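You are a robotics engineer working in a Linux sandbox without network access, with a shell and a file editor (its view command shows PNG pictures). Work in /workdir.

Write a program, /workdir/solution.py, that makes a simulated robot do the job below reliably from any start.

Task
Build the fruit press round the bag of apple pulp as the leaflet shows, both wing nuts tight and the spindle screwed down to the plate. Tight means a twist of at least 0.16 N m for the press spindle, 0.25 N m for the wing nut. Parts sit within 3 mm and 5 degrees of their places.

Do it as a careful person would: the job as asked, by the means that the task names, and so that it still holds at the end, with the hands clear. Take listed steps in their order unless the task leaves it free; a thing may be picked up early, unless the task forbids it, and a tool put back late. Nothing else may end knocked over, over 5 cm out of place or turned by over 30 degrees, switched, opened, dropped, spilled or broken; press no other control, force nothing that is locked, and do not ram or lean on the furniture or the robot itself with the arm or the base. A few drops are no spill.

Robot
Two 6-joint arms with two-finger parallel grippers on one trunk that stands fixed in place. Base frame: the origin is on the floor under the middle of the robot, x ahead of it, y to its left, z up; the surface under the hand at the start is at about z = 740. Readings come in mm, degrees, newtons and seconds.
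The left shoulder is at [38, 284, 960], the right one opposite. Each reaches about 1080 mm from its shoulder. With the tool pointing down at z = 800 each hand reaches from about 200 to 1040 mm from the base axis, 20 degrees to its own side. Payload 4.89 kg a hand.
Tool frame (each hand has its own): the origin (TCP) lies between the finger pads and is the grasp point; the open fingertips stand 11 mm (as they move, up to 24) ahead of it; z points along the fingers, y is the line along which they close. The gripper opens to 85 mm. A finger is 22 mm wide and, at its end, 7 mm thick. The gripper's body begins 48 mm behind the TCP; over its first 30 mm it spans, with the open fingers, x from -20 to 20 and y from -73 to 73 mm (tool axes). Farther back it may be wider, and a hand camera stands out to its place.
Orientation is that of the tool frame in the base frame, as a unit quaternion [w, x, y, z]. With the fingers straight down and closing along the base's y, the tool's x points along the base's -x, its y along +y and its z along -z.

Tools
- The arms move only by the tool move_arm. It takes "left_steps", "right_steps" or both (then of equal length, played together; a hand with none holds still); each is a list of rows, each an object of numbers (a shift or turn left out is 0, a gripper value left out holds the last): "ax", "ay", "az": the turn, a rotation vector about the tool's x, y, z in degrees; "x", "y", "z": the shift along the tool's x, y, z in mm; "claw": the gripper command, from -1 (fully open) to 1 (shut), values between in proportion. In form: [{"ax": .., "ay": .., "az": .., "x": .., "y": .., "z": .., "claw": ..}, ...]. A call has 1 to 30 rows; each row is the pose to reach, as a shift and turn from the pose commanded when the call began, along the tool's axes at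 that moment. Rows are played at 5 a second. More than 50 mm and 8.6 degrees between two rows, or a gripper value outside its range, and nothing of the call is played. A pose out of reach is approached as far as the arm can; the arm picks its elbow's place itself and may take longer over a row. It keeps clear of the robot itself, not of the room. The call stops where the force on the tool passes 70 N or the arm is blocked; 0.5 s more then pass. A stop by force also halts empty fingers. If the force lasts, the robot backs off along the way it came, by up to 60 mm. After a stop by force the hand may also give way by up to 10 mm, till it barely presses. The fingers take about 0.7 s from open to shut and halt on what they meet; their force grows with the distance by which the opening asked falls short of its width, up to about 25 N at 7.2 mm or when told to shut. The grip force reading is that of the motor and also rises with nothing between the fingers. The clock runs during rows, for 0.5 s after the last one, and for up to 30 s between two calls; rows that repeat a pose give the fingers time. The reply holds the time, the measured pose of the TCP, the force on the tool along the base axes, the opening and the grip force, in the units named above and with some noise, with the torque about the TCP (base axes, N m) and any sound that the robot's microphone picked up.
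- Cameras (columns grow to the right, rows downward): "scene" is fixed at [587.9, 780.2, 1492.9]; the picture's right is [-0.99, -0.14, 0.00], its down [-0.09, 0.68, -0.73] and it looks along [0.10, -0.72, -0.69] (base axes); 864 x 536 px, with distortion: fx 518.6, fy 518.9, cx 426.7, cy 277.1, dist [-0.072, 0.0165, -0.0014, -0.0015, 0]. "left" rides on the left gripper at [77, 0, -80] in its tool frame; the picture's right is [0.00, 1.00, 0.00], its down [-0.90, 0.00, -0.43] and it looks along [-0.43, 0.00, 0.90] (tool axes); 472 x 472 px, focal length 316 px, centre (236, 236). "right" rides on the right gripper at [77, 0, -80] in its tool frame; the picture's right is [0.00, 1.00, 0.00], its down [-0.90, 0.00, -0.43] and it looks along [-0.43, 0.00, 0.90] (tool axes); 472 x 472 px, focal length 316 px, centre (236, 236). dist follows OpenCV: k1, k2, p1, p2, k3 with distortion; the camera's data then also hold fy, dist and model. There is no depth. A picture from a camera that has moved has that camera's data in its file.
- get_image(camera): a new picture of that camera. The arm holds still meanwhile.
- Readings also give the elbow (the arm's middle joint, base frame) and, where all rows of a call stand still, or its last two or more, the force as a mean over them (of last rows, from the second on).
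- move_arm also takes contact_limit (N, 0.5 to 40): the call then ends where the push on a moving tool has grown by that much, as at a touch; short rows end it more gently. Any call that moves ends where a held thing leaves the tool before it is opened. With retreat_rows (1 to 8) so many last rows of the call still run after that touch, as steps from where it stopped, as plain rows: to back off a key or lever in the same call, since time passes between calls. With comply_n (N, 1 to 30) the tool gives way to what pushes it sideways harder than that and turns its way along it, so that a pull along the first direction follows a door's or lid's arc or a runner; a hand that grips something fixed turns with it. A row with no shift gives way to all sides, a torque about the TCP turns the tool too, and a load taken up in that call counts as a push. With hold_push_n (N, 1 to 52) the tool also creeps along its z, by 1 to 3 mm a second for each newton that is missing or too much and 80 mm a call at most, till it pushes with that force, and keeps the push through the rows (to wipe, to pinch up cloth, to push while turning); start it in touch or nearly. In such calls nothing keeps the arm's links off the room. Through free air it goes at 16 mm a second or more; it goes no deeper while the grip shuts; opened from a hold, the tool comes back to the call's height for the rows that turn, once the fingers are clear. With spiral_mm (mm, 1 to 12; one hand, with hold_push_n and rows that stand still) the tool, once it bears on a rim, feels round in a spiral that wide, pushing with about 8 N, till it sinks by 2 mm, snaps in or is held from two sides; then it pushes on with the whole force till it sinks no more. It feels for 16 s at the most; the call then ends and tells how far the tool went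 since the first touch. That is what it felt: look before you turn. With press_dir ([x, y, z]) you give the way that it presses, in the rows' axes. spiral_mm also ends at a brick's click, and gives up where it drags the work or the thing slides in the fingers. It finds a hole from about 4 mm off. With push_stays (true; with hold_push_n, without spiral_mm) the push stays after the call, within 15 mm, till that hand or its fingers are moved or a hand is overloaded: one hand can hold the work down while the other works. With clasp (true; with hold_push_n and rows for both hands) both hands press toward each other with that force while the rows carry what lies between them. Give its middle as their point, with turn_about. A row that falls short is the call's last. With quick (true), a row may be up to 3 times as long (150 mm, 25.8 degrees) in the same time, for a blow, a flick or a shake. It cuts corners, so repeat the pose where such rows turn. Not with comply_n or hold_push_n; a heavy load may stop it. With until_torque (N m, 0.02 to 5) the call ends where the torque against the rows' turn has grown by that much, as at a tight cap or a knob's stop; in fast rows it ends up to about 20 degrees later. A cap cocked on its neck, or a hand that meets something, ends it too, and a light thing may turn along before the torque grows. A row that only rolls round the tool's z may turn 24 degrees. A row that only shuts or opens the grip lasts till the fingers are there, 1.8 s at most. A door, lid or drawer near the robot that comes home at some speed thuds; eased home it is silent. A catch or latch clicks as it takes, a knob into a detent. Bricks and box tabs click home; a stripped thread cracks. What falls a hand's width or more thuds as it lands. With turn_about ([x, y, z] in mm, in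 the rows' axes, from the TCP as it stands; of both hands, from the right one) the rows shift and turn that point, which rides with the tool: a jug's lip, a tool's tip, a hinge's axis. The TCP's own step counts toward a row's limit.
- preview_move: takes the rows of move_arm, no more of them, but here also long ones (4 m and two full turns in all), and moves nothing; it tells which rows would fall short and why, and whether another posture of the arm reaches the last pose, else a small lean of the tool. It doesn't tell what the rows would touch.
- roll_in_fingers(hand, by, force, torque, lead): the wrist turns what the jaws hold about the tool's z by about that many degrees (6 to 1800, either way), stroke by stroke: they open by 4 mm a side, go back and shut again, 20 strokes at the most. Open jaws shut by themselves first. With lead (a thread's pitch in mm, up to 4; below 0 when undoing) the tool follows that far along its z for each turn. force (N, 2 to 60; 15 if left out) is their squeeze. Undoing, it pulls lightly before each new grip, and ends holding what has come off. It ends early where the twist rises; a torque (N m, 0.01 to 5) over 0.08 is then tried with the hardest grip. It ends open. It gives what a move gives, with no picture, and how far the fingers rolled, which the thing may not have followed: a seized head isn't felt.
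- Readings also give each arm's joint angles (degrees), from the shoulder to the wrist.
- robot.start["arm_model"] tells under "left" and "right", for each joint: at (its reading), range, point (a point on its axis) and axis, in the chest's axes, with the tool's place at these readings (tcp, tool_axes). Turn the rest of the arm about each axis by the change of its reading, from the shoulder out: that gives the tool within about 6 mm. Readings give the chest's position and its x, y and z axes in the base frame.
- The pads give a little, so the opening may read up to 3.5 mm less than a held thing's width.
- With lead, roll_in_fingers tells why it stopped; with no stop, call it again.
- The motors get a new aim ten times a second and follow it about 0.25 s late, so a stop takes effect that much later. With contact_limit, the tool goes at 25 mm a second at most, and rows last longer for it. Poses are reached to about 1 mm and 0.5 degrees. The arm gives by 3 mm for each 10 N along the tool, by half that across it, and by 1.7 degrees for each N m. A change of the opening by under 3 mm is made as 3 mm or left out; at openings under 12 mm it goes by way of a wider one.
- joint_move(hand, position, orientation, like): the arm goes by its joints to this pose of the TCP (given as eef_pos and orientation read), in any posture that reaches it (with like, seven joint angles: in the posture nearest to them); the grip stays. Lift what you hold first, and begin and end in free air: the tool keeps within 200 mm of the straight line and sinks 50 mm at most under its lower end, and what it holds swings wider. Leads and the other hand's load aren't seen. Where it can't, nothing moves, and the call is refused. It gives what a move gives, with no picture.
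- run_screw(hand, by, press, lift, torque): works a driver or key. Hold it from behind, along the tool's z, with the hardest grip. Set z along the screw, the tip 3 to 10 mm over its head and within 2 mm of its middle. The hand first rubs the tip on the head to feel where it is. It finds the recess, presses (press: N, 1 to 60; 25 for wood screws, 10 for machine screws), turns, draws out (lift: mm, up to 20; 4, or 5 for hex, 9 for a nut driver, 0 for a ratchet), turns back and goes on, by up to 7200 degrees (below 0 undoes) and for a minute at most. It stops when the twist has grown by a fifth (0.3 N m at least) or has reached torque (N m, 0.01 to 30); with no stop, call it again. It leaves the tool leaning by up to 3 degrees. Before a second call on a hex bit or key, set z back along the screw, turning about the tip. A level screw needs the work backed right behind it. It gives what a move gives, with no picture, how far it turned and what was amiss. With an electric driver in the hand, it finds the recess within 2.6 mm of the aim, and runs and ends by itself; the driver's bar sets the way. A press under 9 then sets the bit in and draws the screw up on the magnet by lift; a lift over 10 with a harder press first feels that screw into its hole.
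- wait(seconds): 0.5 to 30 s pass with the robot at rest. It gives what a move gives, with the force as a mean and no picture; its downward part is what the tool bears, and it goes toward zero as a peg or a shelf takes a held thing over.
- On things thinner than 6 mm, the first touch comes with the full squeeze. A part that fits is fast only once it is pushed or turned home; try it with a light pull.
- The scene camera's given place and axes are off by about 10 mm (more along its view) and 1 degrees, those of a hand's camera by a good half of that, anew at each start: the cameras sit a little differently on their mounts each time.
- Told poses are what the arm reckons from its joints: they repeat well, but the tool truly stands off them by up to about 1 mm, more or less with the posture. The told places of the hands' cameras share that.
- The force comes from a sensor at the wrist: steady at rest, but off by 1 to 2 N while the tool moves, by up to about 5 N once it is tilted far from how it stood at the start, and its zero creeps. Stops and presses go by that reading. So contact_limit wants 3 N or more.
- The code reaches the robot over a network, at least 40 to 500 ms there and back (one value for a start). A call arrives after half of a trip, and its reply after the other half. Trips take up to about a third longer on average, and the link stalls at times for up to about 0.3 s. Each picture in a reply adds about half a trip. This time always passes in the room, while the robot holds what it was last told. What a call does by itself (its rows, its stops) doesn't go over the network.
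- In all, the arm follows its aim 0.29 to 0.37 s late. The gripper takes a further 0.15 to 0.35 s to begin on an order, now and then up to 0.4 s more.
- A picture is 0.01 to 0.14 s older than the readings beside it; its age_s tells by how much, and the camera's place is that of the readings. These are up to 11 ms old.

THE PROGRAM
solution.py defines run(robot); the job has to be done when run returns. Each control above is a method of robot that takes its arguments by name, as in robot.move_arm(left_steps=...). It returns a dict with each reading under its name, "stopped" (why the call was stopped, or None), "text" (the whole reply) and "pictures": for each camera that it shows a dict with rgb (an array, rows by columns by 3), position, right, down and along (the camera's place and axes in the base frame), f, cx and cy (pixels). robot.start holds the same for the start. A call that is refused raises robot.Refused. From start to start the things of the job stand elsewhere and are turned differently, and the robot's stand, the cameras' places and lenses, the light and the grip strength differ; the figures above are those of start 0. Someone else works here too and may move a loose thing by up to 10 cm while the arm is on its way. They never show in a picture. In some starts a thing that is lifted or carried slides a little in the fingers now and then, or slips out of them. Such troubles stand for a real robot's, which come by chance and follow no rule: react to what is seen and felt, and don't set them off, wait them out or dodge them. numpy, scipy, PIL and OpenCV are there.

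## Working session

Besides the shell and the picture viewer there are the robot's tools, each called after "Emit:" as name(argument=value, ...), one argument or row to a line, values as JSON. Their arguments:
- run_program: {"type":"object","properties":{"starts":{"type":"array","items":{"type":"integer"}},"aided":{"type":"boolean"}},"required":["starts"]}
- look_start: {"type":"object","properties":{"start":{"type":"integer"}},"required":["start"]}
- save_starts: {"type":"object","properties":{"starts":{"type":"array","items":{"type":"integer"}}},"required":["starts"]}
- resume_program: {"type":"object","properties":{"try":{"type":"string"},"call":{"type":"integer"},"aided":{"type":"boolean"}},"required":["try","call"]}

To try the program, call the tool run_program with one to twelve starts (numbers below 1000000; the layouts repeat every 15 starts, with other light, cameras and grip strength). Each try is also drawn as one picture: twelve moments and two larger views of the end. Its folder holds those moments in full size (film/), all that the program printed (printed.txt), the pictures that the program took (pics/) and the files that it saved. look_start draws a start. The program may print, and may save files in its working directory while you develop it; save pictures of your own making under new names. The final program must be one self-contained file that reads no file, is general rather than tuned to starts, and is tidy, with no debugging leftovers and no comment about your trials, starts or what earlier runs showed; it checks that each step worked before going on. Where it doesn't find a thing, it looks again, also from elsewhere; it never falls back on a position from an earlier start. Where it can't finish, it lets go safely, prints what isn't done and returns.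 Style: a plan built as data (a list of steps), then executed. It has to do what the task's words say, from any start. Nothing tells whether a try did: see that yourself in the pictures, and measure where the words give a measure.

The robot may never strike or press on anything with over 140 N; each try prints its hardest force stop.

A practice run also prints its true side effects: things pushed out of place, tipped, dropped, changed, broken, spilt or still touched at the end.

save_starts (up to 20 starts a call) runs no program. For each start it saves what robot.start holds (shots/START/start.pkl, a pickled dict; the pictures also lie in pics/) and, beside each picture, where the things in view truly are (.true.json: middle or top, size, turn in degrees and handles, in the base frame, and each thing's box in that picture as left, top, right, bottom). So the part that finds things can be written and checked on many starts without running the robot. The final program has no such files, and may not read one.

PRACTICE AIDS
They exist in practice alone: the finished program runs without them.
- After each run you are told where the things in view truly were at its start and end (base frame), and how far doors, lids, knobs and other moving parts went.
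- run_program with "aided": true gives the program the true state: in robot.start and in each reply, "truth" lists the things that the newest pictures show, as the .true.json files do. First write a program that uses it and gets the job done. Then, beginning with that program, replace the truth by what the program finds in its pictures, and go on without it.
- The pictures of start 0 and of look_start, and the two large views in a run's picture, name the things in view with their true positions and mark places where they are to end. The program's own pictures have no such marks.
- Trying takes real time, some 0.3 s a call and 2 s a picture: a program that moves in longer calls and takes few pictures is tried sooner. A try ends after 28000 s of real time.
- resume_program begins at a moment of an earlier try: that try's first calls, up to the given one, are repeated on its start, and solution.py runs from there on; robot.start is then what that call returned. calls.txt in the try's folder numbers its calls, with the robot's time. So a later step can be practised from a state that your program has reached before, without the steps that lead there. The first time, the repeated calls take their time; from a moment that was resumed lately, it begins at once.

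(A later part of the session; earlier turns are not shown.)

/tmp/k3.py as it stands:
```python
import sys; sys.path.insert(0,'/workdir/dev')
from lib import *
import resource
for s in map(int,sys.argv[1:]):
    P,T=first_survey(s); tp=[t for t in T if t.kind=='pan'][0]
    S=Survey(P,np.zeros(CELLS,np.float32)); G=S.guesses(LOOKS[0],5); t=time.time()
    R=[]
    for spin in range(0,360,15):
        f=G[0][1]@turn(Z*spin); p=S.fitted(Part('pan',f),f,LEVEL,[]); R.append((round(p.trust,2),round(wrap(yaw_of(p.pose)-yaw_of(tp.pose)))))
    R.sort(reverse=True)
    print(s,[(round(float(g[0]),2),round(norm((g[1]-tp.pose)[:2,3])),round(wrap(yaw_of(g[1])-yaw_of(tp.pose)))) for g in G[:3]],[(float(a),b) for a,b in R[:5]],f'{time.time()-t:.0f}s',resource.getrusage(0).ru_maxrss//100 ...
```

```bash
cd /workdir/dev; cat p5_plan.py
```

```text
# ---------------------------------------------------------------- grasps

@dataclass(eq=False)
class Grasp:
    pose: np.ndarray    # the TCP in the part's frame
    width: float        # of the part between the pads
    opening: float      # of the fingers as they come and go
    cost: float
    fits: bool          # exact enough to put the part into its seat
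    spin: float = 0     # by which the closing fingers turn the part on the table
    rough: bool = False  # takes the part as it lies, and may turn it anyhow


def grasp_family(bases, lowest, depth, width, opening, tilts, cost=0.0, fits=90, spins=(0,)):
    """Grasps down the z axis of each base that close along its y, the fingertips reaching down to `lowest`.

    They tilt about a point `depth` behind the tips; those tilted by no more than `fits` may seat the part.
    """
    grasps = []
    for base, yaw, tilt, spin in itertools.product(bases, (0, 180), sorted({sign * tilt for tilt in tilts for sign in (1, -1)}), spins):
        pivot = lowest + depth * np.cos(np.radians(tilt)) + 8 * np.sin(np.radians(abs(tilt)))
        pose = base @ shift(z=pivot) @ pointing(yaw, tilt) @ shift(z=depth - finger_tip(width))
        grasps.append(Grasp(pose, width, opening, cost + abs(abs(tilt) - tilts[0]) / 25 + max(tilt - 30, 0) / 30, abs(tilt) <= fits, spin))
    return grasps


def spins(step, span=360):
    return [turn(Z * angle) for angle in range(0, span, step)]


def lying_bases(height, tilt=90.0):
    """Bases on a part's axis whose z points up when the part lies on its front or its back."""
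    return [spin @ shift(z=height) @ turn(X * -tilt) @ turn(Z * 90) for spin in spins(180)]


@dataclass
class Handling:
    grasps: list
    twins: list         # turns that leave the part fit for its seat
    over: float = 0     # height over the seat where it is clear of the press
    entry: float = 0    # height over the seat just before it begins to enter
    home: float = 0     # a part that stops no higher than this over its seat has gone in
    guides: tuple = ()  # what shows best where the seat is
    lift: float = 10    # how far it has to rise to come free of where it rests
    aside: float = 3    # a part that is seen no farther than this beside its seat is in it


UPRIGHT, END_FOR_END = np.eye(4), shift(z=92) @ turn(X * 180)
HANDLING = {
    "pan": Handling(grasp_family([socket_pose(UPRIGHT, k) for k in range(8)], 3.5, 6, 16, 24, (0, 15)), [UPRIGHT], lift=0),
    "bag": Handling(grasp_family([UPRIGHT], 33, 15, 57, 76, (0, 12, 24, 36))
                    + grasp_family([turn(Z * 90)], 33, 15, 74, 85, (0, 12, 24, 36), 3, fits=-1)
                    + grasp_family(lying_bases(33), -12, 15, 74, 85, (45, 35, 55, 20, 0), 3, fits=-1)
                    + grasp_family([spin @ lying_bases(33)[0] @ turn(Z * 90) for spin in spins(20)], -6, 15, 66, 85, (0, 20), 5, fits=-1),
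                    spins(180), 42, 26, 22, ("pan",), 20, 2.2),
    "stave": Handling(grasp_family([UPRIGHT, END_FOR_END], 70.5, 8, 10, 24, (0, 15, 30, 45), fits=30)
                      + grasp_family([UPRIGHT, END_FOR_END], 70.5, 8, 10, 38, (15, 30), 1.3, 30, (-25, 25))
                      + grasp_family(lying_bases(46) + lying_bases(70) + lying_bases(22), -3, 5, 30, 44, (45, 30, 38, 52, 60, 68), 1, fits=0)
                      + grasp_family(lying_bases(46) + lying_bases(78) + lying_bases(14), -3, 5, 30, 38, (0, 15), 3, fits=-1)
                      + grasp_family(lying_bases(46) + lying_bases(70) + lying_bases(22), 0, 4, 30, 42, (45, 30, 60), 3.5, fits=-1)
                      + grasp_family(lying_bases(46), -3, 5, 30, 76, (45, 60), 4, 0, (-40, 40))
                      + grasp_family([turn(Z * 90) @ base for base in lying_bases(46)], -5, 8, 10, 24, (45, 30, 15, 0), 3, fits=-1),
                      spins(180) + [END_FOR_END @ spin for spin in spins(180)], 100, 21, 7, ("pan",)),
    "hoop": Handling(grasp_family([spin @ shift(y=53.5) for spin in spins(20)], 4.4, 6, 20, 40, (0, 12, 24, 36, 48), fits=36), spins(15), 34, 19, 6, ("pan", "stave")),
    "plate": Handling(grasp_family(spins(12, 180), 22.4, 10, 30, 44, (0, 12, 24, 36, 48), fits=36), spins(15), 46, 34, 14, ("pan",), aside=2.2),
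    "beam": Handling(grasp_family([UPRIGHT], 4.3, 8, 36, 52, (0, 12, 24, 36))
                     + grasp_family([shift(side * 32) for side in (-1, 1)], 3.2, 6, 24, 33, (0, 20, 40), 3, fits=-1)
                     + grasp_family(spins(30, 180)[1:], 16.8, 4, 36, 48, (0, 20), 5, fits=-1), spins(180), 40, 29, 6),
    "nut": Handling(grasp_family([UPRIGHT], 3.2, 5, 16.5, 36, (0, 12, 24, 36, 48), fits=0)
                    + grasp_family([turn(Z * 20), turn(Z * -20)], 3.2, 5, 16.5, 36, (12, 24, 36, 48), 1, fits=-1)
                    + grasp_family([turn(Z * angle) for angle in (0, 20, -20)], 3.2, 5, 16.5, 27, (0, 12, 24, 36, 48, 58), 2.5, fits=-1)
                    + grasp_family([UPRIGHT], 3.2, 5, 16.5, 50, (12, 24, 36, 48), 4, -1, (-45, 45))
                    + grasp_family([turn(Z * 90)], 8, 6, 39, 54, (0, 12, 24, 36, 48), 0.5, fits=-1)
                    + grasp_family(lying_bases(16, 98), -4.5, 5, 39, 54, (44, 38, 50, 20, 0), 3, fits=-1)
                    + grasp_family(lying_bases(16, 98), -3, 5, 39, 48, (44, 38, 50, 20, 0), 4.5, fits=-1)
                    + grasp_family([base @ turn(Z * 90) for base in lying_bases(9)], -5, 5, 16, 30, (0, 20, 40), 6, fits=-1),
                    spins(15), 16, 6, 9, ("pan", "beam"), aside=5),
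    "spindle": Handling(grasp_family([UPRIGHT], 78.3, 10, 20, 40, (0, 12, 24))
                        + grasp_family([turn(Z * angle) for angle in range(60, 121, 10)], 41.5, 16, 12, 28, (60, 66), 1.5)
                        + grasp_family(lying_bases(57, 87), -6.3, 6, 12, 28, (27, 20, 36, 0), 3)
                        + grasp_family([base @ turn(Z * 90) @ shift(side * 27) for base in lying_bases(88, 87) for side in (-1, 1)],
                                       -7, 6, 12.6, 26, (0, 20, 40), 4, fits=-1), spins(10), 18, 7, 10, ("beam",), 45, 5),
}
PRESS_GRASPS = (grasp_family([turn(Z * angle) @ shift(0, 83, 58) @ turn(X * -28) for angle in (*range(-40, 41, 10), 140, 160, 200, 220)], -7, 5, 9, 18, (0,))
                + [Grasp(spin @ shift(104, 0, 45) @ pointing(180, 45) @ shift(z=-14), 26, 44, 0, False) for spin in spins(180)])
SET_DOWN = 20.0


@dataclass
class Thread:
    pitch: float
    catch: float        # the turn that lets it catch
    travel: float       # from there to where it is tight
    twist: float        # what to tighten it to
    opening: float      # of the fingers as they go back for a new stroke
    rise: float         # of the hand meanwhile


THREADS = {"nut": Thread(1.25, 72, 7.5, 0.42, 52, 0), "spindle": Thread(5, 16, 25.5, 0.34, 85, 13)}
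ROLL_SENSE = {"left": -1, "right": 1}


@dataclass(eq=False)
class Seat:
    """A part's place in the pan's frame."""
    name: str
    kind: str
    pose: np.ndarray


SEATS = ([Seat("the bag in the pan", "bag", shift(z=PAN_FLOOR))]
         + [Seat(f"stave {k + 1} in its socket", "stave", socket_pose(UPRIGHT, k)) for k in range(8)]
         + [Seat("the hoop on the staves", "hoop", shift(z=129)), Seat("the plate on the bag", "plate", shift(z=116)),
            Seat("the beam on the posts", "beam", shift(z=165))]
         + [Seat(f"wing nut {k + 1} on its post", "nut", shift(side * POST, 0, STUD_TOP - 1)) for k, side in enumerate((-1, 1))]
         + [Seat("the spindle in the beam", "spindle", shift(z=185))])


# ---------------------------------------------------------------- room and routes

@functools.lru_cache(maxsize=None)
def gripper_points(opening):
    return np.vstack([solid.skin(5) for solid in finger_solids(opening)] + [solid.skin(8) for solid in HAND_SOLIDS])


def tool_points(opening, kind=None, held=None):
    """Points on the gripper, and on the part that it holds, in the tool frame."""
    points = gripper_points(round(opening))
    return points if kind is None else np.vstack([points, carry(held, skin_of(kind, 5))])


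class Room:
    """The space over the table that is free."""

    def __init__(self, heights):
        self.heights = heights
        self.close = TABLE + 1.5 + cv2.dilate(heights, disc(2))
        self.ample = TABLE + 14 + cv2.dilate(heights, np.ones((27, 27)))
        coarse = cv2.dilate(heights, np.ones((5, 5)))[::5, ::5]
        self.tops = np.c_[CORNER + 5 * CELL * np.argwhere(coarse > 0), TABLE + coarse[coarse > 0]]

    def admits(self, hand, tool, points, ample=False):
        """Whether the tool with these points on it, and the wrist behind it, touch nothing."""
        points = carry(tool, points)
        if (points[:, 2] < (self.ample if ample else self.close)[cells_of(points)]).any():
            return False
        elbow, *wrist = arm_shape(hand, solve_arm(hand, tool)[0])[1]
        links = np.vstack([wrist, np.linspace(wrist[0], elbow, 5)[1:3]])
        offsets = links[:, None] - self.tops[self.tops[:, 2] > links[:, 2].min() - 80]
        return bool(links[:, 2].min() > TABLE + 80 and (norm(np.maximum(offsets, [-np.inf, -np.inf, 0])) > (80 if ample else 68)).all())

    def covers(self, part):
        """Whether something lies over the part."""
        points = carry(part.pose, skin_of(part.kind, 5))
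        return bool((TABLE + self.heights[cells_of(points)] > points[:, 2].max() + 3).any())


def foot_of(hand):
    return carry(MIRROR[hand], ARM_FOOT)


def at_ease(hand, *poses):
    """Whether the arm reaches these poses with something to spare."""
    return all(joints_for(hand, pose, spare=5) is not None for pose in poses)


def climb(hand, pose, points, floor):
    """Poses up from here till the points clear the floor, drawn in toward the shoulder where the arm is too short."""
    rise = max(floor - carry(pose, points)[:, 2].min(), 0)
    inward, count = unit((foot_of(hand) - pose[:3, 3]) * [1, 1, 0]), int(np.ceil(rise / 24))
    poses = [pose]
    for _ in range(count):
        pose = shift(z=rise / count) @ pose
        while solve_arm(hand, pose)[1] > MAX_STRETCH - 1.5:
            pose = shift(*inward * 1.5) @ pose
        poses.append(pose)
    return poses


def climb_is_free(room, hand, poses, points):
    return all(room.admits(hand, pose, points) for pose in poses if norm(pose[:2, 3] - poses[0][:2, 3]) > 1)


def sweep(hand, start, goal):
    """Close-set poses on the way by the joints from one pose to another."""
    first, last = solve_arm(hand, start)[0], solve_arm(hand, goal)[0]
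    distance, angle = gap(start, goal)
    count = int(max(distance / 4, angle, abs(last - first).max())) + 2
    return [start] + [arm_shape(hand, joints)[0] for joints in np.linspace(first, last, count)[1:-1]] + [goal]


def thinned(way, step):
    """As few of the poses of a way as keep its rows within a step; without the first."""
    poses = way[:1]
    for pose, following in zip(way[1:], way[2:]):
        distance, angle = gap(poses[-1], following)
        if distance > step or angle > 8:
            poses.append(pose)
    return poses[1:] + way[-1:]


def route(room, hand, start, goal, points, step):
    """A free way between two tool poses: up, across and down."""
    for floor in TABLE + np.array([120, 165, 210, 255, 305]):
        up, down = climb(hand, start, points, floor), climb(hand, goal, points, floor)
        across = thinned(sweep(hand, up[-1], down[-1]), step)
        if (climb_is_free(room, hand, up, points) and climb_is_free(room, hand, down, points)
                and all(joints_for(hand, pose) is not None and room.admits(hand, pose, points, True) for pose in across)):
            return up[1:] + up[-1:] * (len(up) > 1) + across + down[::-1]
    raise Trouble("there is no free way for the arm")


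def bent_ways(hand, start, goal):
    """The direct way between two poses, and ways that swing out to either side of it."""
    direct = sweep(hand, start, goal)
    aside = np.cross(Z, (goal - start)[:3, 3])
    aside *= 260 / max(norm(aside), 260)
    for bend, peak in [(0, 0.5), *itertools.product((0.2, -0.2, 0.45, -0.45, 0.7, -0.7), (0.28, 0.5, 0.72))]:
        swings = bend * np.sin(np.interp(np.linspace(0, 1, len(direct)), (0, peak, 1), (0, np.pi / 2, 0)))
        yield [start] + thinned([shift(*swing * aside) @ pose for swing, pose in zip(swings, direct)], 22)


def low_route(room, hand, start, goal, points, inland):
    """A free way on which a held part would come to least harm if it fell: low, over bare table and off its edge; or None."""
    options = []
    for way in bent_ways(hand, start, goal):
        places, rows = np.array(way)[:, :3, 3], np.arange(len(way))
        lowest = places[:, 2] + [(room.ample[cells_of(at)] - at[:, 2]).max() for pose in way for at in [carry(pose, points)]]
        risks = 60 * (room.ample[cells_of(places)] > TABLE + 15) + 4 * np.maximum(70 - inland[cells_of(places)], 0)
        for extra in (6, 40):
            needs = lowest + extra
            needs[[0, -1]] = np.maximum(needs[[0, -1]], places[[0, -1], 2])
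            heights = (needs - 36 * abs(rows[:, None] - rows)).max(1)
            options.append(((heights - TABLE + risks).sum(), way, heights))
    for _, way, heights in sorted(options, key=lambda option: option[0]):
        poses = [shift(z=height - pose[2, 3]) @ pose for pose, height in zip(way, heights)]
        if all(joints_for(hand, pose, spare=2) is not None for pose in poses) and all(room.admits(hand, pose, points, True) for pose in poses):
            return between(start, poses[0], 24) + poses + between(poses[-1], goal, 24)
    return None


# ---------------------------------------------------------------- planning what carries what

@dataclass
class Leg:
    """One hand takes a part and puts it somewhere: into a seat, or on the table if there is none."""
    part: Part
    hand: str
    grasp: Grasp
    goal: np.ndarray
    seat: Seat = None


@dataclass
class Scene:
    """What is known to be on the table."""
    pan: Part = None
    seated: dict = field(default_factory=dict)
    loose: list = field(default_factory=list)
    lost: Part = None
    clutter: np.ndarray = field(default_factory=lambda: np.zeros(CELLS, np.float32))
    fixtures: np.ndarray = field(default_factory=lambda: np.zeros(CELLS, np.float32))
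    table: np.ndarray = None
    tried: dict = field(default_factory=collections.Counter)

    @property
    def press(self):
        return [self.pan, *self.seated.values()] if self.pan else []

    @property
    def parts(self):
        return self.press + self.loose

    @property
    def inland(self):
        """For each cell, how far it lies from the table's edge."""
        return cv2.distanceTransform(self.table, cv2.DIST_L2, 5) * CELL

    def room(self, *without):
        return Room(np.maximum(self.clutter, height_map([part for part in self.parts if part not in without])))

    def lose(self, part):
        """Note that a part no longer lies where it was last known to be."""
        self.loose.remove(part)
        self.lost = part

    def move_press(self, pose):
        change = pose @ inverse(self.pan.pose)
< truncated lines 291-342 >
...grasp, over) or not can_come_and_go(room, hand, tool, backed_off(tool, True), grasp):
        return False
    points = tool_points(grasp.width, kind, inverse(grasp.pose))
    return climb_is_free(room, hand, climb(hand, shift(z=over) @ tool, points, TABLE + 210), points)


def ways_to_take(room, part):
    grasps = sorted(HANDLING[part.kind].grasps, key=lambda grasp: grasp.cost)
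    return [(hand, grasp) for grasp in grasps for hand in HANDS if can_take(room, hand, part, grasp)]


def seatings(kind, goal):
    """The poses through which a part goes in its seat while it is held."""
    return [goal, goal @ turn(Z * -THREADS[kind].catch)] if kind in THREADS else [goal]


def way_to_seat(room, hand, grasp, seat, pan):
    """The best of the poses in which this grasp can put a part into the seat, or None."""
    handling = HANDLING[seat.kind]
    goals = [pan @ seat.pose @ twin for twin in handling.twins if grasp.fits]
    goals = [goal for goal in goals if reaches_goal(hand, goal, grasp, handling.over)]

    def awkwardness(goal):
        joints, stretch = solve_arm(hand, goal @ grasp.pose)
        wanted = -90 * ROLL_SENSE[hand] if seat.kind in THREADS and lean_of(grasp.pose) > 179 else 0
        return abs(joints[5] - wanted) + abs(joints[4] - 90) + 2 * max(stretch - 780, 0)

    return next((goal for goal in sorted(goals, key=awkwardness)
                 if all(can_put(room, hand, seat.kind, pose, grasp, handling.over) for pose in seatings(seat.kind, goal))), None)


def free_spots(scene, room, part, rest, step, keep_out=np.False_):
    """Poses for a part that rests in this way on bare table, the handiest first."""
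    radius = norm(carry(rest, skin_of(part.kind, 5))[:, :2]).max()
    bare = np.uint8((room.heights == 0) & (scene.table > 0) & ~keep_out)
    clearance = cv2.distanceTransform(np.pad(bare, 1), cv2.DIST_L2, 5)[1:-1, 1:-1] * CELL
    places = np.stack(np.meshgrid(np.arange(630, 930, step), np.arange(-500, 620, step)), -1).reshape(-1, 2)
    spare = clearance[cells_of(places)] - min(radius, 30)
    cost = norm(places - scene.pan.pose[:2, 3]) + 0.3 * norm(places - part.pose[:2, 3]) - 5 * np.minimum(spare, 65)
    for place in places[spare > 18][np.argsort(cost[spare > 18])][:400]:
        for yaw in range(0, 360, 30):
            pose = stand(*place, TABLE, yaw) @ rest
            if clearance[cells_of(carry(pose, skin_of(part.kind, 8)))].min() > 18:
                yield pose


def way_to_table(scene, room, part, takes, seat=None, keep_out=np.False_):
    """A leg that stands the part up where a hand can take it on to the seat, if one is given; or None."""
    handling = HANDLING[part.kind]
    plain = [(hand, grasp) for grasp in handling.grasps for hand in HANDS if grasp.fits and grasp.cost < 0.5]
    onward = [(hand, grasp) for hand, grasp in plain if seat is None or way_to_seat(room, hand, grasp, seat, scene.pan.pose) is not None]
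    ends = [UPRIGHT, END_FOR_END] if part.kind == "stave" else [UPRIGHT]
    takes = [(hand, grasp) for hand, grasp in takes if any((end @ grasp.pose)[2, 2] < -0.35 for end in ends)]
    for count in (6, 40):
        for spot in free_spots(scene, room, part, UPRIGHT, 15.0, keep_out) if takes and onward and part.kind != "spindle" else ():
            if all(norm(foot_of(hand)[:2] - spot[:2, 3]) > 890 for hand in {hand for hand, _ in onward}):
                continue
            ways = ((hand, grasp, spot @ end) for hand, grasp in takes[:count] for end in ends if can_put(room, hand, part.kind, spot @ end, grasp, SET_DOWN))
            way = next(ways, None)
            if way and any(can_take(room, hand, Part(part.kind, spot), grasp) for hand, grasp in onward):
                return Leg(part, *way)
    return None


def straight_way(scene, room, part, takes, seat):
    """A leg that brings the part into the seat, or None."""
    ways = ((hand, grasp, way_to_seat(room, hand, grasp, seat, scene.pan.pose)) for hand, grasp in takes)
    return next((Leg(part, *way, seat) for way in ways if way[2] is not None), None)


def way_to_lay(scene, room, part, takes, seat):
    """A leg that lays the part on its side in another place or direction, from where it can go on; or None."""
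    for rest in (look.rest for look in LOOKS if look.kind == part.kind and lean_of(look.rest) > 45 and takes):
        for spot in itertools.islice(free_spots(scene, room, part, rest, 45.0), 360):
            ways = ((hand, grasp, spot @ side) for hand, grasp in takes[:30] for side in spins(180) if can_put(room, hand, part.kind, spot @ side, grasp, SET_DOWN))
            way, laid = next(ways, None), Part(part.kind, spot)
            onward = [take for take in ways_to_take(room, laid) if take[1].cost < 3.5] if way else []
            if onward and (straight_way(scene, room, laid, onward, seat) or way_to_table(scene, room, laid, onward, seat)):
                return Leg(part, *way)
    return None


def pinches(part):
    """Rough grasps all over a part as it lies; those that are deep, central, upright and square to its sides cost least."""
    points, middle = carry(part.pose, skin_of(part.kind, 2)), middle_of(part)
    for yaw, tilt in itertools.product(range(0, 360, 15), (0, 20, 40, 55)):
        frame = middle @ pointing(yaw, tilt)
        local = carry(inverse(frame), points)
        for along, depth in itertools.product(np.linspace(local[:, 0].min(), local[:, 0].max(), 7)[1:-1], (6, 9, 13, 20, 30)):
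            slab = local[abs(local[:, 0] - along) < 9]
            tips = slab[:, 2].min() + depth
            held, above = slab[slab[:, 2] < tips], slab[slab[:, 2] < tips - 3]
            width = np.ptp(held[:, 1])
            sides = held[held[:, 1] < held[:, 1].min() + 1], held[held[:, 1] > held[:, 1].max() - 1]
            if 3 < width < 72 and width - np.ptp(above[:, 1]) < 2.5:
                askew = max(0, max(side[:, 0].min() for side in sides) - min(side[:, 0].max() for side in sides))
                pose = inverse(part.pose) @ frame @ shift(along, held[:, 1].min() + width / 2, tips - finger_tip(width))
                yield Grasp(pose, width, width + 12, 12 / depth + abs(along) / 20 + tilt / 40 + askew / 4, False, rough=True)


def way_to_shift(scene, part):
    """A leg that pinches a part wherever the fingers get at it and lays it on bare table, or None."""
    room = scene.room(part)
    takes = ((hand, grasp) for grasp in sorted(pinches(part), key=lambda grasp: grasp.cost) for hand in HANDS if can_take(room, hand, part, grasp))
    rest = inverse(middle_of(part)) @ part.pose
    rest = shift(z=-carry(rest, skin_of(part.kind, 2))[:, 2].min()) @ rest
    takes, spots = list(itertools.islice(takes, 8)), itertools.islice(free_spots(scene, room, part, rest, 30.0), 240)
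    ways = ((hand, grasp, spot) for spot in spots for hand, grasp in takes if can_put(room, hand, part.kind, spot, grasp, SET_DOWN))
    return next((Leg(part, *way) for way in ways), None)


def next_leg(scene, seat):
    """The next leg on the cheapest way of a loose part into the seat, or None; grasps that were tried in vain cost more."""
    options = []
    for part in (part for part in scene.loose if part.kind == seat.kind):
        room = scene.room(part)
        takes = sorted(ways_to_take(room, part), key=lambda take: take[1].cost + scene.tried[take])
        leg = straight_way(scene, room, part, takes, seat)
        cost = 8 * room.covers(part) + norm(part.pose[:2, 3] - scene.pan.pose[:2, 3]) / 600 + (leg.grasp.cost if leg else 4)
        options.append((cost, leg, (scene, room, part, takes, seat)))
    legs = (leg or way_to_table(*case) or way_to_lay(*case) for _, leg, case in sorted(options, key=lambda option: option[0]))
    return next(filter(None, legs), None)


def pan_is_handy(scene, pan, seats, spindle_takes, spare):
    """Whether, with the pan at this pose, an upright hand gets over every seat and the spindle can be brought."""
    staves = [part.pose[:3, 3] for part in scene.loose if part.kind == "stave"] or [pan[:3, 3]]
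    stave_hand = min(HANDS, key=lambda hand: norm(foot_of(hand) - np.mean(staves, 0)))
    for seat in seats:
        handling = HANDLING[seat.kind]
        over = shift(z=max(handling.over, 28)) @ pan @ seat.pose @ next(grasp.pose for grasp in handling.grasps if grasp.cost == 0)
        hands = {"stave": [stave_hand], "nut": HANDS, "spindle": HANDS}.get(seat.kind)
        if hands and all(solve_arm(hand, over)[1] > MAX_STRETCH - spare for hand in hands):
            return False
        if seat.kind == "spindle" and spindle_takes and not any(
                all(solve_arm(hand, shift(z=handling.over) @ pose @ grasp.pose)[1] < MAX_STRETCH - spare and reaches_goal(hand, pose, grasp, handling.over)
                    for pose in seatings(seat.kind, goal))
                for hand, grasp in spindle_takes for goal in [pan @ seat.pose @ twin for twin in handling.twins[::2]]):
            return False
    return True


def swept_by_pan(start, goal):
    """The cells that the pan's feet may cross on a straight way, and those that its upper parts cross."""
    feet, whole = np.zeros((2, *CELLS), np.uint8)
    for pose in [start] + between(start, goal, 8, 4):
        row, column = cells_of(pose[:3, 3])
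        cv2.circle(feet, (int(column), int(row)), int((PAN_RADIUS + 5) / CELL), 1, -1)
        whole[cells_of(carry(pose, skin_of("pan", 5)))] = 1
    return feet > 0, cv2.dilate(whole, disc(7)) > 0


def newly_swept(start, goal):
    """The same, less those that the pan covers to begin with."""
    (feet, whole), (under, around) = swept_by_pan(start, goal), swept_by_pan(start, start)
    return feet & ~under, whole & ~(under | around)


def in_pans_way(scene, feet, whole):
    """The loose parts that the pan would meet in these cells."""
    skins = [(part, carry(part.pose, skin_of(part.kind, 5))) for part in scene.loose]
    return [part for part, points in skins if (feet[cells_of(points)] | whole[cells_of(points)] & (points[:, 2] > TABLE + 35)).any()]


def handy_place(scene, shunned=None):
    """The nearest pose of the pan that is handy, that it can be pulled to, and that is well away from a shunned point."""
    start, seats = scene.pan.pose, [seat for seat in SEATS if seat not in scene.seated]
    spindles = [part for part in scene.loose if part.kind == "spindle" and lean_of(part.pose) < 45]
    takes = [take for take in ways_to_take(Room(scene.clutter), spindles[0]) if take[1].fits] if spindles else []
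    takes = [take for hand in HANDS for take in [take for take in takes if take[0] == hand][::-3][:6]]
    if shunned is None and pan_is_handy(scene, start, seats, takes, 10):
        return start
    moves = np.array(list(itertools.product(range(-240, 161, 10), range(-240, 241, 10), [0] if scene.seated else range(-60, 61, 10))))
    costs = norm(moves[:, :2]) + 1.3 * abs(moves[:, 2])
    if shunned is not None:
        distances = norm(start[:2, 3] + moves[:, :2] - shunned[:2])
        costs = np.where(distances > norm(start[:2, 3] - shunned[:2]) + 45, costs + 3 * np.maximum(165 - distances, 0), np.inf)
    inland = scene.inland
    movable = functools.lru_cache(None)(lambda part: part.kind != "spindle" and bool(ways_to_take(scene.room(part), part)))
    best, best_cost = None, np.inf
    for cost, (dx, dy, spin) in sorted(zip(costs, moves.tolist())):
        if cost >= best_cost:
            break
        goal = shift(dx, dy) @ start @ turn(Z * spin)
        if inland[cells_of(goal[:3, 3])] < PAN_RADIUS + 10 or not pan_is_handy(scene, goal, seats, takes, 18):
            continue
        feet, whole = newly_swept(start, goal)
        if (scene.clutter[feet] > 0).any() or (scene.clutter[whole] > 35).any():
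            continue
        blockers = in_pans_way(scene, feet, whole)
        if cost + 50 * len(blockers) < best_cost and all(map(movable, blockers)) and (not scene.seated or way_to_pull(scene, goal, blockers)):
            best, best_cost = goal, cost + 50 * len(blockers)
    if best is None:
        raise Trouble("there is no place within reach for the pan")
    return best


def leg_out_of_the_way(scene, goal):
    """A leg that moves a part which the pan would meet, or which the press built at this pose would shut in; or None."""
    moving = goal is not scene.pan.pose
    blockers = in_pans_way(scene, *newly_swept(scene.pan.pose, goal)) if moving else []
    for part in blockers + [part for part in scene.loose if part.kind != "spindle"]:
        last = max(k for k, seat in enumerate(SEATS) if seat.kind == part.kind)
        press = np.maximum(scene.clutter, height_map([Part("pan", goal)] + [Part(seat.kind, goal @ seat.pose) for seat in SEATS[:last]]))
        if part in blockers or not ways_to_take(Room(press), part):
            room = scene.room(part)
            later = Room(np.maximum(room.heights, press))
            leg = way_to_table(scene, later, part, ways_to_take(room, part), None, np.logical_or(*swept_by_pan(scene.pan.pose, goal)))
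            if leg:
                return leg
    if blockers:
        raise Trouble(f"a {blockers[0].kind} cannot be got out of the pan's way")
    return None


def view_of_press(room, hand, pan):
    """A tool pose from which the camera sees both posts, side by side."""
    middle = carry(pan, 165 * Z)
    axis = np.cross(unit((middle - foot_of(hand)) * [1, 1, 0]), Z)
    for tilt, distance in itertools.product(range(0, 41, 10), (110, 160)):
        poses = [shift(*middle) @ turn(axis * tilt) @ pointing(yaw_of(pan) + spin) @ shift(z=-distance) for spin in (90, -90)]
        poses = [pose for pose in poses if at_ease(hand, pose) and room.admits(hand, pose, tool_points(85), True)]
        if poses:
            return min(poses, key=lambda pose: abs(solve_arm(hand, pose)[0][5]))
    raise Trouble(f"the {hand} camera cannot get over the press")


def way_to_pull(scene, goal, without=()):
    """A hand and a grasp that can pull the pan to this pose, or None: on a socket while it is empty, else on its rim or a lug."""
    start, others = scene.pan.pose, scene.room(*scene.press, *without)
    room = others if scene.seated else scene.room()
    ahead = unit(goal[:3, 3] - start[:3, 3]) @ start[:3, :3]
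    if scene.seated:
        leads = [(unit(grasp.pose[:3, 3] * [1, 1, 0]) @ ahead, grasp) for grasp in PRESS_GRASPS]
        costs = [(-abs(lead + 0.02), grasp) for lead, grasp in leads if abs(lead) > 0.93]
    else:
        costs = [(grasp.cost - grasp.pose[:3, 3] @ ahead / 50, grasp) for grasp in HANDLING["pan"].grasps]
    for (_, grasp), hand in itertools.product(sorted(costs, key=lambda entry: entry[0]), HANDS):
        tool, tools = start @ grasp.pose, [pose @ grasp.pose for pose in between(start, goal, 12, 6)]
        if (at_ease(hand, tool, backed_off(tool), *tools, backed_off(tools[-1], True)) and can_come_and_go(room, hand, tool, backed_off(tool), grasp)
                and all(others.admits(hand, pose, tool_points(grasp.opening)) for pose in tools)):
            return hand, grasp
    return None
```

```bash
cd /workdir/dev; OMP_NUM_THREADS=1 python /tmp/k3.py 100 105
```

```text
100 [(0.53, 1, 0), (0.48, 22, 167), (0.15, 339, 156)] [(0.6, 1), (0.6, -179), (0.37, 135), (0.37, -45), (0.35, 90)] 19s 291 MB
105 [(0.49, 2, -1)] [(0.47, 0), (0.47, -180), (0.3, 90), (0.3, -90), (0.26, 45)] 19s 448 MB
```

```bash
cd /workdir/dev; sed -n 288,345p p5_plan.py; cat p6_arm.py
```

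```text
    def move_press(self, pose):
        change = pose @ inverse(self.pan.pose)
        for part in self.press:
            part.pose = change @ part.pose


def taken_at(part, grasp):
    """The pose that a part takes as the fingers close: they level a flat one that lies askew, and turn a stave their way."""
    pose = part.pose
    if abs(pose[2, 1]) > 0.8 and part.kind != "bag" and not grasp.rough:
        askew, pose = abs(pose[2, 0]), pose @ turn(Z * np.degrees(np.arctan(-pose[2, 0] / pose[2, 1])))
        if part.kind == "stave":
            pitch = np.degrees(np.arctan(pose[2, 2] / pose[2, 1]))
            pose = shift(z=-15 * askew) @ pose @ shift(z=46) @ turn(X * pitch * (abs(pitch) < 3)) @ shift(z=-46)
        clearance = carry(pose, skin_of(part.kind, 5))[:, 2].min() - TABLE
        pose = shift(z=-clearance * (clearance < 3)) @ pose
    if grasp.spin and abs(pose[2, :3]).max() > 0.98:
        pivot = shift(*carry(pose @ grasp.pose, 17 * Z))
        pose = pivot @ turn(Z * grasp.spin) @ inverse(pivot) @ pose
    return pose


def backed_off(tool, letting_go=False):
    """The pose from which the fingers slide in, or to which they slide out."""
    return tool @ shift(z=-70 if tool[2, 2] > -0.55 else -28 if letting_go and tool[2, 2] < -0.8 else -45)


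def can_come_and_go(room, hand, tool, back, grasp):
    """Whether the open fingers can slide between these poses, and shut at the first."""
    return (room.admits(hand, tool, tool_points(grasp.width))
            and all(room.admits(hand, pose, tool_points(grasp.opening)) for pose in [tool] + between(tool, back, 16)))


def drawn_out(room, part, tool):
    """Where the tool takes a part first: straight up, or back along its fingers from under something."""
    return backed_off(tool) if room.covers(part) else shift(z=HANDLING[part.kind].lift) @ tool


def can_take(room, hand, part, grasp):
    tool = taken_at(part, grasp) @ grasp.pose
    if tool[2, 2] > -0.35 or not at_ease(hand, tool, backed_off(tool)) or not can_come_and_go(room, hand, tool, backed_off(tool), grasp):
        return False
    free, points = drawn_out(room, part, tool), tool_points(grasp.width, part.kind, inverse(grasp.pose))
    return at_ease(hand, free) and climb_is_free(room, hand, climb(hand, free, points, TABLE + 120), points)


def reaches_goal(hand, goal, grasp, over):
    tool = goal @ grasp.pose
    return tool[2, 2] < -0.35 and at_ease(hand, shift(z=over) @ tool, tool, backed_off(tool, True))


def can_put(room, hand, kind, goal, grasp, over):
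    tool = goal @ grasp.pose
    if not reaches_goal(hand, goal, grasp, over) or not can_come_and_go(room, hand, tool, backed_off(tool, True), grasp):
        return False
    points = tool_points(grasp.width, kind, inverse(grasp.pose))
    return climb_is_free(room, hand, climb(hand, shift(z=over) @ tool, points, TABLE + 210), points)


# ---------------------------------------------------------------- the arms

class Arm:
    """One arm with its gripper and camera, commanded by poses in the base frame."""

    def __init__(self, robot, hand):
        self.robot, self.hand = robot, hand
        self.mount = self.tint = None
        self.part = self.held = self.grasp = self.origin = self.lost = None
        self.read(robot.start)
        self.aim = self.pose

    def read(self, reply):
        w, *xyz = reply[f"{self.hand}_orientation"]
        self.pose = shift(*reply[f"{self.hand}_eef_pos"])
        self.pose[:3, :3] = Rotation.from_quat([*xyz, w]).as_matrix()
        self.force = np.array(reply.get(f"{self.hand}_mean force", reply[f"{self.hand}_force"]), float)
        self.twist = reply[f"{self.hand}_wrist_torque"][2]
        self.opening = reply[f"{self.hand}_opening"]
        self.stopped = reply.get("stopped")
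        DEV.reply(self, reply)  #dev

    def send(self, rows, end, **options):
        """Play rows that end at this pose; tells whether they ran to their end."""
        self.read(self.robot.move_arm(**{f"{self.hand}_steps": rows}, **options))
        self.aim = self.pose if self.stopped or "hold_push_n" in options else end
        if self.part:
            self.part.pose = self.pose @ self.held
            if self.opening < (2 if self.grasp.rough else self.grasp.width - 5.5):
                self.lost, self.part = self.part, None
                raise Trouble(f"the {self.lost.kind} has left the fingers")
        return not self.stopped

    def play(self, poses, opening=None, **options):
        while poses:
            count = sum(1 for _ in itertools.takewhile(lambda pose: gap(self.aim, pose)[1] < 170, poses[:30]))
            changes = [inverse(self.aim) @ pose for pose in poses[:count]]
            rows = [dict(zip(("x", "y", "z", "ax", "ay", "az"), np.r_[change[:3, 3], rotvec(change)].round(3).tolist())) for change in changes]
            if opening is not None:
                rows[0]["claw"] = claw(opening)
            if not self.send(rows, poses[count - 1], **options):
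                return False
            poses = poses[count:]
        return True

    def line(self, goal, step=15, **options):
        return self.play(between(self.aim, goal, step, 5) + [goal], **options)

    def move(self, poses, opening=None):
        """Go through free air."""
        distance, angle = gap(self.aim, self.pose)
        if distance > 1.5 or angle > 1:
            self.aim = self.pose
        rows = between(self.aim, poses[0], 25) + [row for a, b in zip(poses, poses[1:] + poses[-1:]) for row in between(a, b, 48, 8.4)]
        arrived = self.play(rows, opening)
        if arrived and gap(self.pose, poses[-1])[0] > 8:
            self.rest()
        distance, angle = gap(self.pose, poses[-1])
        if not arrived or distance > 8 or angle > 4:
            DEV.log("   MOVE FAILED", arrived, distance, angle, self.stopped, self.pose[:3, 3], poses[-1][:3, 3], self.force, self.opening)  #dev
            raise Trouble(f"the {self.hand} arm did not get where it was sent")

    def place(self, goal):
        """Go the short way through free air to a pose, and correct what the joints say is left."""
        self.move(between(self.aim, goal, 12, 4))
        for _ in range(2):
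            distance, angle = gap(self.pose, goal)
            if distance > 1.1 or angle > 0.6:
                self.aim = self.pose
                self.play([goal, goal])

    def grip(self, opening):
        self.send([{"claw": claw(opening)}], self.aim)

    def roll(self, angle, sink=0.0, step=20.0, **options):
        """Turn about the fingers' axis, clockwise as seen from the wrist, and follow along it."""
        if abs(self.rolled + angle) > MAX_ROLL:
            raise Trouble(f"the {self.hand} wrist cannot roll so far")
        shares = np.linspace(0, 1, int(np.clip(np.ceil(abs(angle) / step), 1, 30)) + 1)[1:].tolist()
        rows = [{"az": angle * share, "z": sink * share} for share in shares]
        return self.send(rows, self.aim @ shift(z=sink) @ turn(Z * angle), **options)

    def rest(self):
        self.read(self.robot.wait(seconds=0.5))

    def steady_twist(self, count=4):
        """The twist about the vertical, as a mean of several readings."""
        readings = []
        for _ in range(count):
            self.rest()
            readings.append(self.twist)
        return float(np.mean(readings))

    @property
    def rolled(self):
        """How far the wrist stands clockwise of its middle."""
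        return float(solve_arm(self.hand, self.aim)[0][5] * ROLL_SENSE[self.hand])

    def points(self, opening=None):
        opening = self.opening if opening is None else opening
        return tool_points(opening, self.part.kind, self.held) if self.part else tool_points(opening)

    def snap(self):
        shot = self.robot.get_image(camera=self.hand)["pictures"][self.hand]
        shot = DEV.snap(self)  #dev:replace
        return shot

    def develop(self, shot):
        """A picture with the camera's true pose, the fingers masked out."""
        told = shift(*shot["position"])
        told[:3, :3] = Rotation.from_matrix(np.stack([shot["right"], shot["down"], shot["along"]], 1)).as_matrix()
        picture = Picture(shot["rgb"], told @ inverse(CAMERA_MOUNT) @ self.mount, shot["f"], (shot["cx"], shot["cy"]), self.tint)
        mask_gripper(picture, self.mount, self.opening)
        return picture

    def picture(self):
        return self.develop(self.snap())


def claw(opening):
    return float(np.clip(1 - 2 * opening / 85, -1, 1))


def mirrored(hand, pose):
    return MIRROR[hand] @ pose @ MIRROR[hand]


def parking(hand):
    return mirrored(hand, shift(520, 560, 1080) @ pointing())


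def survey_poses(hand, number):
    """Tool poses from which one hand sees its half of the table; each round has others."""
    poses = []
    aside, spin, height = [(0, 0, 1060), (-100, -50, 1045), (-50, -110, 1050)][number]
    for radius, yaw, tilt, sides in ((0, 0, 5, (690, 470, 250, 30)), (790, 75, 0, (60, 260, 480, 700)), (885, 150, 12, (700, 480, 260, 60))):
        for y in np.clip(np.add(sides, aside), 0, None):
            x = ARM_FOOT[0] + np.sqrt(radius ** 2 - (y - ARM_FOOT[1]) ** 2) if radius else 660 + aside / 2
            swing = np.degrees(np.arctan2(y - ARM_FOOT[1], x - ARM_FOOT[0])) if radius else 0
            poses.append(mirrored(hand, shift(x, y, height) @ turn(Z * swing) @ turn(-Y * tilt) @ pointing(yaw + spin)))
    return [pose for pose in poses if joints_for(hand, pose) is not None]
```

```bash
cd /workdir/dev; sed -n 1,300p p7_job.py
```

```text
# ---------------------------------------------------------------- the job

KINDS = ("pan", "hoop", "plate", "bag", "beam", "spindle", "stave", "nut")
NEAR_REACHES = (7, 5, 3, 2, 1.5)
PECKS = np.vstack([np.zeros(3), 1.3 * heading(np.array([0, 180, 60, 240, 120, 300]))])


def refit(pictures, group, others, frame, freedom, wanted, margin=0.04, guesses=()):
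    """Where a group of parts really is: the change of its pose, and the share of its edges found there.

    Where that share is less than wanted, the fit starts anew from the guesses and from places all round;
    what it finds there has to be better by the margin.
    """
    model = model_of(group, others, frame)
    free = np.flatnonzero(np.array(freedom[:3]) > 1)
    offsets = [np.zeros(6)] + [np.eye(6)[k] * size for k in free for size in (4, -4)]
    if freedom[5] >= 20:
        offsets += [np.eye(6)[5] * spin for spin in (20, -20, 45, -45, 70, -70, 90)]
    best, best_share = frame, 0.0
    for offset, guess in itertools.product(offsets, [frame, *guesses]):
        pose, share = fit_edges(pictures, model, nudge(guess, offset), freedom, NEAR_REACHES)
        if share > best_share + margin or share > best_share and best_share < 0.35:
            best, best_share = pose, share
        if best_share >= wanted:
            break
    return best @ inverse(frame), best_share


class Builder:
    """Carries out the steps, and keeps track of what is where."""

    def __init__(self, robot):
        self.arms = {hand: Arm(robot, hand) for hand in HANDS}
        self.scene = Scene()
        self.just_looked = False

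    # ------------------------------------------------------------ getting about

    def travel(self, arm, goal, opening=None):
        way = self.scene.room(arm.part), arm.hand, arm.aim, goal, arm.points(max(arm.opening, opening or 0))
        arm.move((low_route(*way, self.scene.inland) or route(*way, 35)) if arm.part else route(*way, 45), opening)

    def park(self, arm):
        if gap(arm.pose, parking(arm.hand))[0] > 20:
            self.travel(arm, parking(arm.hand))

    def use(self, hand):
        """This hand's arm, once the other one is out of its way."""
        for other in self.arms.values():
            if other.hand != hand:
                self.park(other)
        return self.arms[hand]

    # ------------------------------------------------------------ looking

    def pictures_from_above(self, hand, number):
        arm, shots = self.use(hand), []
        for pose in survey_poses(hand, number):
            self.travel(arm, pose)
            if arm.opening < 84:
                arm.grip(85)
            shots.append(arm.snap())
        if arm.mount is None:
            mount, share = find_mount(shots)
            DEV.log("mount", hand, share)  #dev
            if share < 0.3:
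                raise Trouble(f"the {hand} camera does not show its fingers where they should be")
            arm.mount = mount
            arm.tint = table_tint([arm.develop(shot) for shot in shots])
        return [arm.develop(shot) for shot in shots]

    def survey(self, first=0):
        """Find every part on the table; look from elsewhere while one is missing."""
        scene, pictures, before = self.scene, [], self.scene.loose
        for number in range(first, first + 3):
            for hand in sorted(HANDS, key=lambda hand: -gap(self.arms[hand].pose, parking(hand))[0]):
                pictures += self.pictures_from_above(hand, number % 3)
            survey = Survey(pictures, scene.fixtures, scene.lost)
            if scene.seated:
                scene.move_press(survey.find_press(scene.press))
            else:
                scene.pan = next(iter(survey.find("pan", 1, []) or survey.find("pan", 1, [], True)), None)
            if scene.pan:
                self.find_loose(survey, before)
                scene.table, scene.clutter = survey.table, survey.clutter(scene.parts)
                DEV.survey(self, len(SEATS) + 1 - len(scene.parts), pictures)  #dev
                if len(scene.parts) > len(SEATS):
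                    break
        if scene.pan is None:
            raise Trouble("the pan is not to be seen")
        if not scene.fixtures.any():
            scene.fixtures = scene.clutter
        self.just_looked = True

    def find_loose(self, survey, before):
        """Find the parts that are not seated: as they usually lie, at the seat that is next, and else in any way."""
        scene = self.scene
        seats = [seat for seat in SEATS if seat not in scene.seated]
        wanted, scene.loose = collections.Counter(seat.kind for seat in seats), []
        for kind in sorted(wanted, key=KINDS.index):
            scene.loose += survey.find(kind, wanted[kind], scene.parts)
        for part in scene.loose:
            same = [old.trust for old in before if old.kind == part.kind and gap(middle_of(old), middle_of(part))[0] < 5]
            untouched = not scene.fixtures.any() and part.trust > 0.56
            part.trust = max(part.trust, untouched, *same)
        for kind, count in wanted.items():
            found = sorted((part for part in scene.loose if part.kind == kind), key=lambda part: -part.trust)
            scene.loose = [part for part in scene.loose if part.kind != kind]
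            weakest = found[-1].trust if len(found) == count else 0
            if weakest <= SURE and kind == seats[0].kind and self.find_at_seat(survey, seats[0], weakest):
                count -= 1
            scene.loose += survey.find_anyhow(kind, count, found[:count], scene.parts)

    def find_at_seat(self, survey, seat, least):
        """Whether a part shows, by more than this share of its edges, in the seat or near it."""
        scene = self.scene
        part = survey.find_near(Part(seat.kind, scene.pan.pose @ seat.pose), scene.parts)
        if part is None or part.trust <= least:
            return False
        scene.loose.append(part)
        self.accept(part, seat)
        return True

    def accept(self, part, seat):
        """Count a part as seated if it has been seen to sit true, and tell so; else it stays a loose part."""
        scene = self.scene
        place = scene.pan.pose @ seat.pose
        offset = min((inverse(place @ twin) @ part.pose for twin in HANDLING[part.kind].twins[:4]), key=lean_of)
        aside, above = np.split(middle_of(part)[:3, 3] - middle_of(Part(part.kind, place))[:3, 3], [2])
        askew = abs(wrap(yaw_of(offset), 180)) if len(HANDLING[part.kind].twins) <= 4 else 0
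        DEV.log("   accept?", aside, above, lean_of(offset), askew)  #dev
        if norm(aside) < HANDLING[part.kind].aside and abs(above[0]) < 4 and max(lean_of(offset), askew) < 4.5:
            part.pose = place @ turn(Z * yaw_of(offset) * (part.kind in THREADS))
            scene.loose.remove(part)
            scene.seated[seat] = part
        return seat in scene.seated

    def check_seat(self, arm, part, seat):
        """Look whether a part that was just let go sits true; if it seems not to, measure the press anew and look again."""
        place = self.scene.pan.pose @ seat.pose
        part.pose = place @ turn(Z * yaw_of(inverse(place) @ part.pose) * (part.kind in THREADS))
        freedom = (2, 2, 1, 1, 1, 3) if part.kind in ("stave", "hoop", "beam") else (2, 2, 0.5, 0, 0, 3)
        self.look_at(arm, part, freedom)
        if not self.accept(part, seat):
            self.measure_press(arm)
            self.look_at(arm, part, freedom)
            self.accept(part, seat)

    def look_at(self, arm, part, freedom=(4, 4, 0.7, 0.3, 0.3, 6)):
        """Measure a part from near by."""
        picture = arm.picture()
        change, share = refit([picture], [part], self.scene.parts, middle_of(part), freedom, 0.6 if freedom[5] < 20 else 0.75)
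        DEV.look("part", self, arm, picture, [part], change, share)  #dev
        if share < 0.4:
            raise Trouble(f"the {part.kind} is not where it should be")
        part.pose = change @ part.pose

    def look_at_press(self, arm, picture, guides=("pan",), pivot=None):
        """Measure where the press is, which may have swung about a pivot.

        Its turn is taken from the picture only while the sockets or both posts show.
        """
        scene = self.scene
        group, frame = [part for part in scene.press if part.kind in guides], scene.pan.pose @ shift(z=100)
        spin = 2 if arm.part is None and guides == ("pan",) or arm.part and arm.part.kind in ("bag", "stave") else 0
        swung = [] if pivot is None else [shift(*pivot) @ turn(Z * angle) @ shift(*-pivot) @ frame for angle in (5, -5, 10, -10, 15, -15, 20, -20)]
        change, share = refit([picture], group, scene.parts, frame, (3, 3, 0.7, 0, 0, spin), 0.6, 0.15, swung)
        DEV.look("press", self, arm, picture, group, change, share)  #dev
        if share < (0.4 if swung else 0.3):
            raise Trouble("the press is not where it was")
        found = change @ scene.pan.pose
        scene.move_press(stand(*found[:2, 3], TABLE, yaw_of(found)))

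    def measure_press(self, arm):
        self.travel(arm, view_of_press(self.scene.room(), arm.hand, self.scene.pan.pose), 85)
        picture = arm.picture()
        self.look_at_press(arm, picture)
        return picture

    def look_in_hand(self, arm, picture):
        """Measure how the part sits in the fingers: as it was taken, unless it has clearly slid down or swung."""
        part = arm.part
        tool = picture.pose @ inverse(arm.mount)
        part.pose = tool @ arm.held
        frame = stand(*carry(tool, 14 * Z), yaw_of(tool @ turn(Z * 90)) - 90)
        model = model_of([part], (), frame)
        edges = model(carry(inverse(frame), picture.eye))
        droop = 3 if part.kind == "hoop" else 0
        reaches = NEAR_REACHES if part.kind in ("bag", "hoop", "spindle") else NEAR_REACHES[2:]
        plain, best_share = fit_edges([picture], model, frame, (0.7, 0.3, 0.5 * (part.kind == "bag"), droop, 0, 1.5), reaches)
        best, lead = plain, 0.3
        swings = (0, -2.5, 2.5, -5, 5) if part.kind == "spindle" and tool[2, 2] > -0.7 else (0,)
        for slide, swing in itertools.product((0, 4, 7, 10, 14), swings):
            freedom = (0.3 * (swing != 0), 0.3, 2 * (slide > 0), droop, abs(swing), 1.5)
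            pose, share = fit_edges([picture], model, nudge(frame, [0, 0, -slide, 0, swing, 0]), freedom, reaches)
            if (slide == 0 or frame[2, 3] - pose[2, 3] > 2.5) and (margin := fits_better(picture, edges, pose, plain)) > lead:
                best, best_share, lead = pose, share, margin
        DEV.look("hand", self, arm, picture, [part], best @ inverse(frame), best_share)  #dev
        if best_share > 0.3:
            part.pose = best @ inverse(frame) @ part.pose
            arm.held = inverse(tool) @ part.pose

    # ------------------------------------------------------------ taking and putting

    def close_on(self, arm, tool, grasp):
        """Slide the open fingers in and shut them; they must meet nothing on the way, and then the right width."""
        back = arm.aim
        arm.place(tool @ shift(z=-38) if gap(back, tool)[0] > 40 else back)
        if arm.line(tool, 5, contact_limit=5) or gap(arm.pose, tool)[0] < 2.5:
            arm.grip(0)
            DEV.log("   gripped", arm.opening, "of", grasp.width, "at", (inverse(tool) @ arm.pose)[:3, 3], "F", arm.force)  #dev
            if abs(arm.opening - grasp.width) < 4.5 or grasp.rough and arm.opening > 2.5:
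                return
            arm.grip(grasp.opening)
        arm.line(back)
        raise Trouble("the fingers did not get their hold")

    def take(self, arm, part, grasp):
        tool = taken_at(part, grasp) @ grasp.pose
        self.travel(arm, backed_off(tool), grasp.opening)
        for _ in range(3):
            self.look_at(arm, part)
            planned, tool = tool, taken_at(part, grasp) @ grasp.pose
            if joints_for(arm.hand, tool) is None or joints_for(arm.hand, backed_off(tool)) is None:
                raise Trouble(f"the {part.kind} has moved out of reach")
            if gap(planned, tool)[0] < 3 and gap(planned, tool)[1] < 4:
                break
            arm.move([backed_off(tool)])
        self.close_on(arm, tool, grasp)
        slip = (inverse(arm.pose) @ tool)[:3, 3]
        arm.part, arm.grasp, arm.origin, part.trust = part, grasp, taken_at(part, grasp), 1.0
        arm.held = shift(slip[0], 0, slip[2]) @ inverse(tool) @ arm.origin
        if not arm.line(drawn_out(self.scene.room(part), Part(part.kind, arm.origin), arm.aim), 8):
            raise Trouble(f"the {part.kind} does not come free")

    def let_go(self, arm, opening):
        arm.part = None
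        arm.grip(opening)
        arm.line(backed_off(arm.aim, True), 10)

    def tool_for(self, arm, goal, exact):
        """The tool pose that brings the held part to the goal; unless exact, at any turn about its upright axis."""
        spin = 0 if exact else yaw_of(arm.grasp.pose @ arm.held)
        return goal @ turn(Z * spin) @ inverse(arm.held)

    def lower(self, arm, tool, home):
        """Go down till the part bears on something, and nudge it again while it gives; tells how far short of the pose it is."""
        for _ in range(3):
            before = arm.pose[2, 3]
            arm.line(shift(z=-4) @ tool, 2.5, contact_limit=4)
            short = arm.pose[2, 3] - tool[2, 3]
            DEV.log("   lowered", arm.pose[:3, 3] - tool[:3, 3], bool(arm.stopped), "F", arm.force)  #dev
            if short < min(home, 2.5) or before - arm.pose[2, 3] < 1.2:
                break
        return short

    def feel_in(self, arm, tool, home):
        """Press lightly and circle till the part sinks; tells how far short of the pose it is."""
        for _ in range(3):
            before = arm.pose[2, 3]
            arm.send([{}] * 3, arm.aim, hold_push_n=8, spiral_mm=3, press_dir=(-arm.aim[2, :3]).tolist())
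            short = arm.pose[2, 3] - tool[2, 3]
            DEV.log("   felt", arm.pose[:3, 3] - tool[:3, 3], "F", arm.force)  #dev
            if short < home or before - arm.pose[2, 3] < 3:
                break
        return short

    def set_down(self, arm, goal):
        """Put the held part on the table."""
        part = arm.part
        over = max(SET_DOWN, HANDLING[part.kind].lift)
        self.travel(arm, shift(z=over) @ self.tool_for(arm, goal, False))
        self.look_in_hand(arm, arm.picture())
        tool = self.tool_for(arm, goal, False)
        arm.place(shift(z=over) @ tool)
        if self.lower(arm, tool, 16) > 16:
            if goal is not arm.origin:
                raise Trouble(f"something is in the way of the {part.kind}")
            if part.kind == "spindle":
                self.feel_in(arm, tool, 16)
        self.let_go(arm, arm.grasp.opening)
        offset = inverse(goal) @ part.pose
        part.pose = goal @ stand(*offset[:2, 3], 0, yaw_of(offset))

    def caught(self, arm, hanging):
        """Give the part a little turn under a light push; tells whether its thread then holds it against a light pull."""
        upright = arm.aim[2, 2] < -0.8
        arm.line(shift(z=-1.0 if upright else -0.6) @ arm.aim)
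        axis = shift(*arm.part.pose[:3, 3])
        arm.play([axis @ turn(Z * -angle) @ inverse(axis) @ arm.aim for angle in np.arange(4, THREADS[arm.part.kind].catch + 1, 4)])
        step = 1.2 if upright else 0.7
        for _ in range(5):
            arm.play([shift(z=step) @ arm.aim] * 3)
            DEV.log("   pull", hanging - arm.force[2])  #dev
            if hanging - arm.force[2] > 2:
                arm.play([shift(z=-step) @ arm.aim])
                return True
        return False
```

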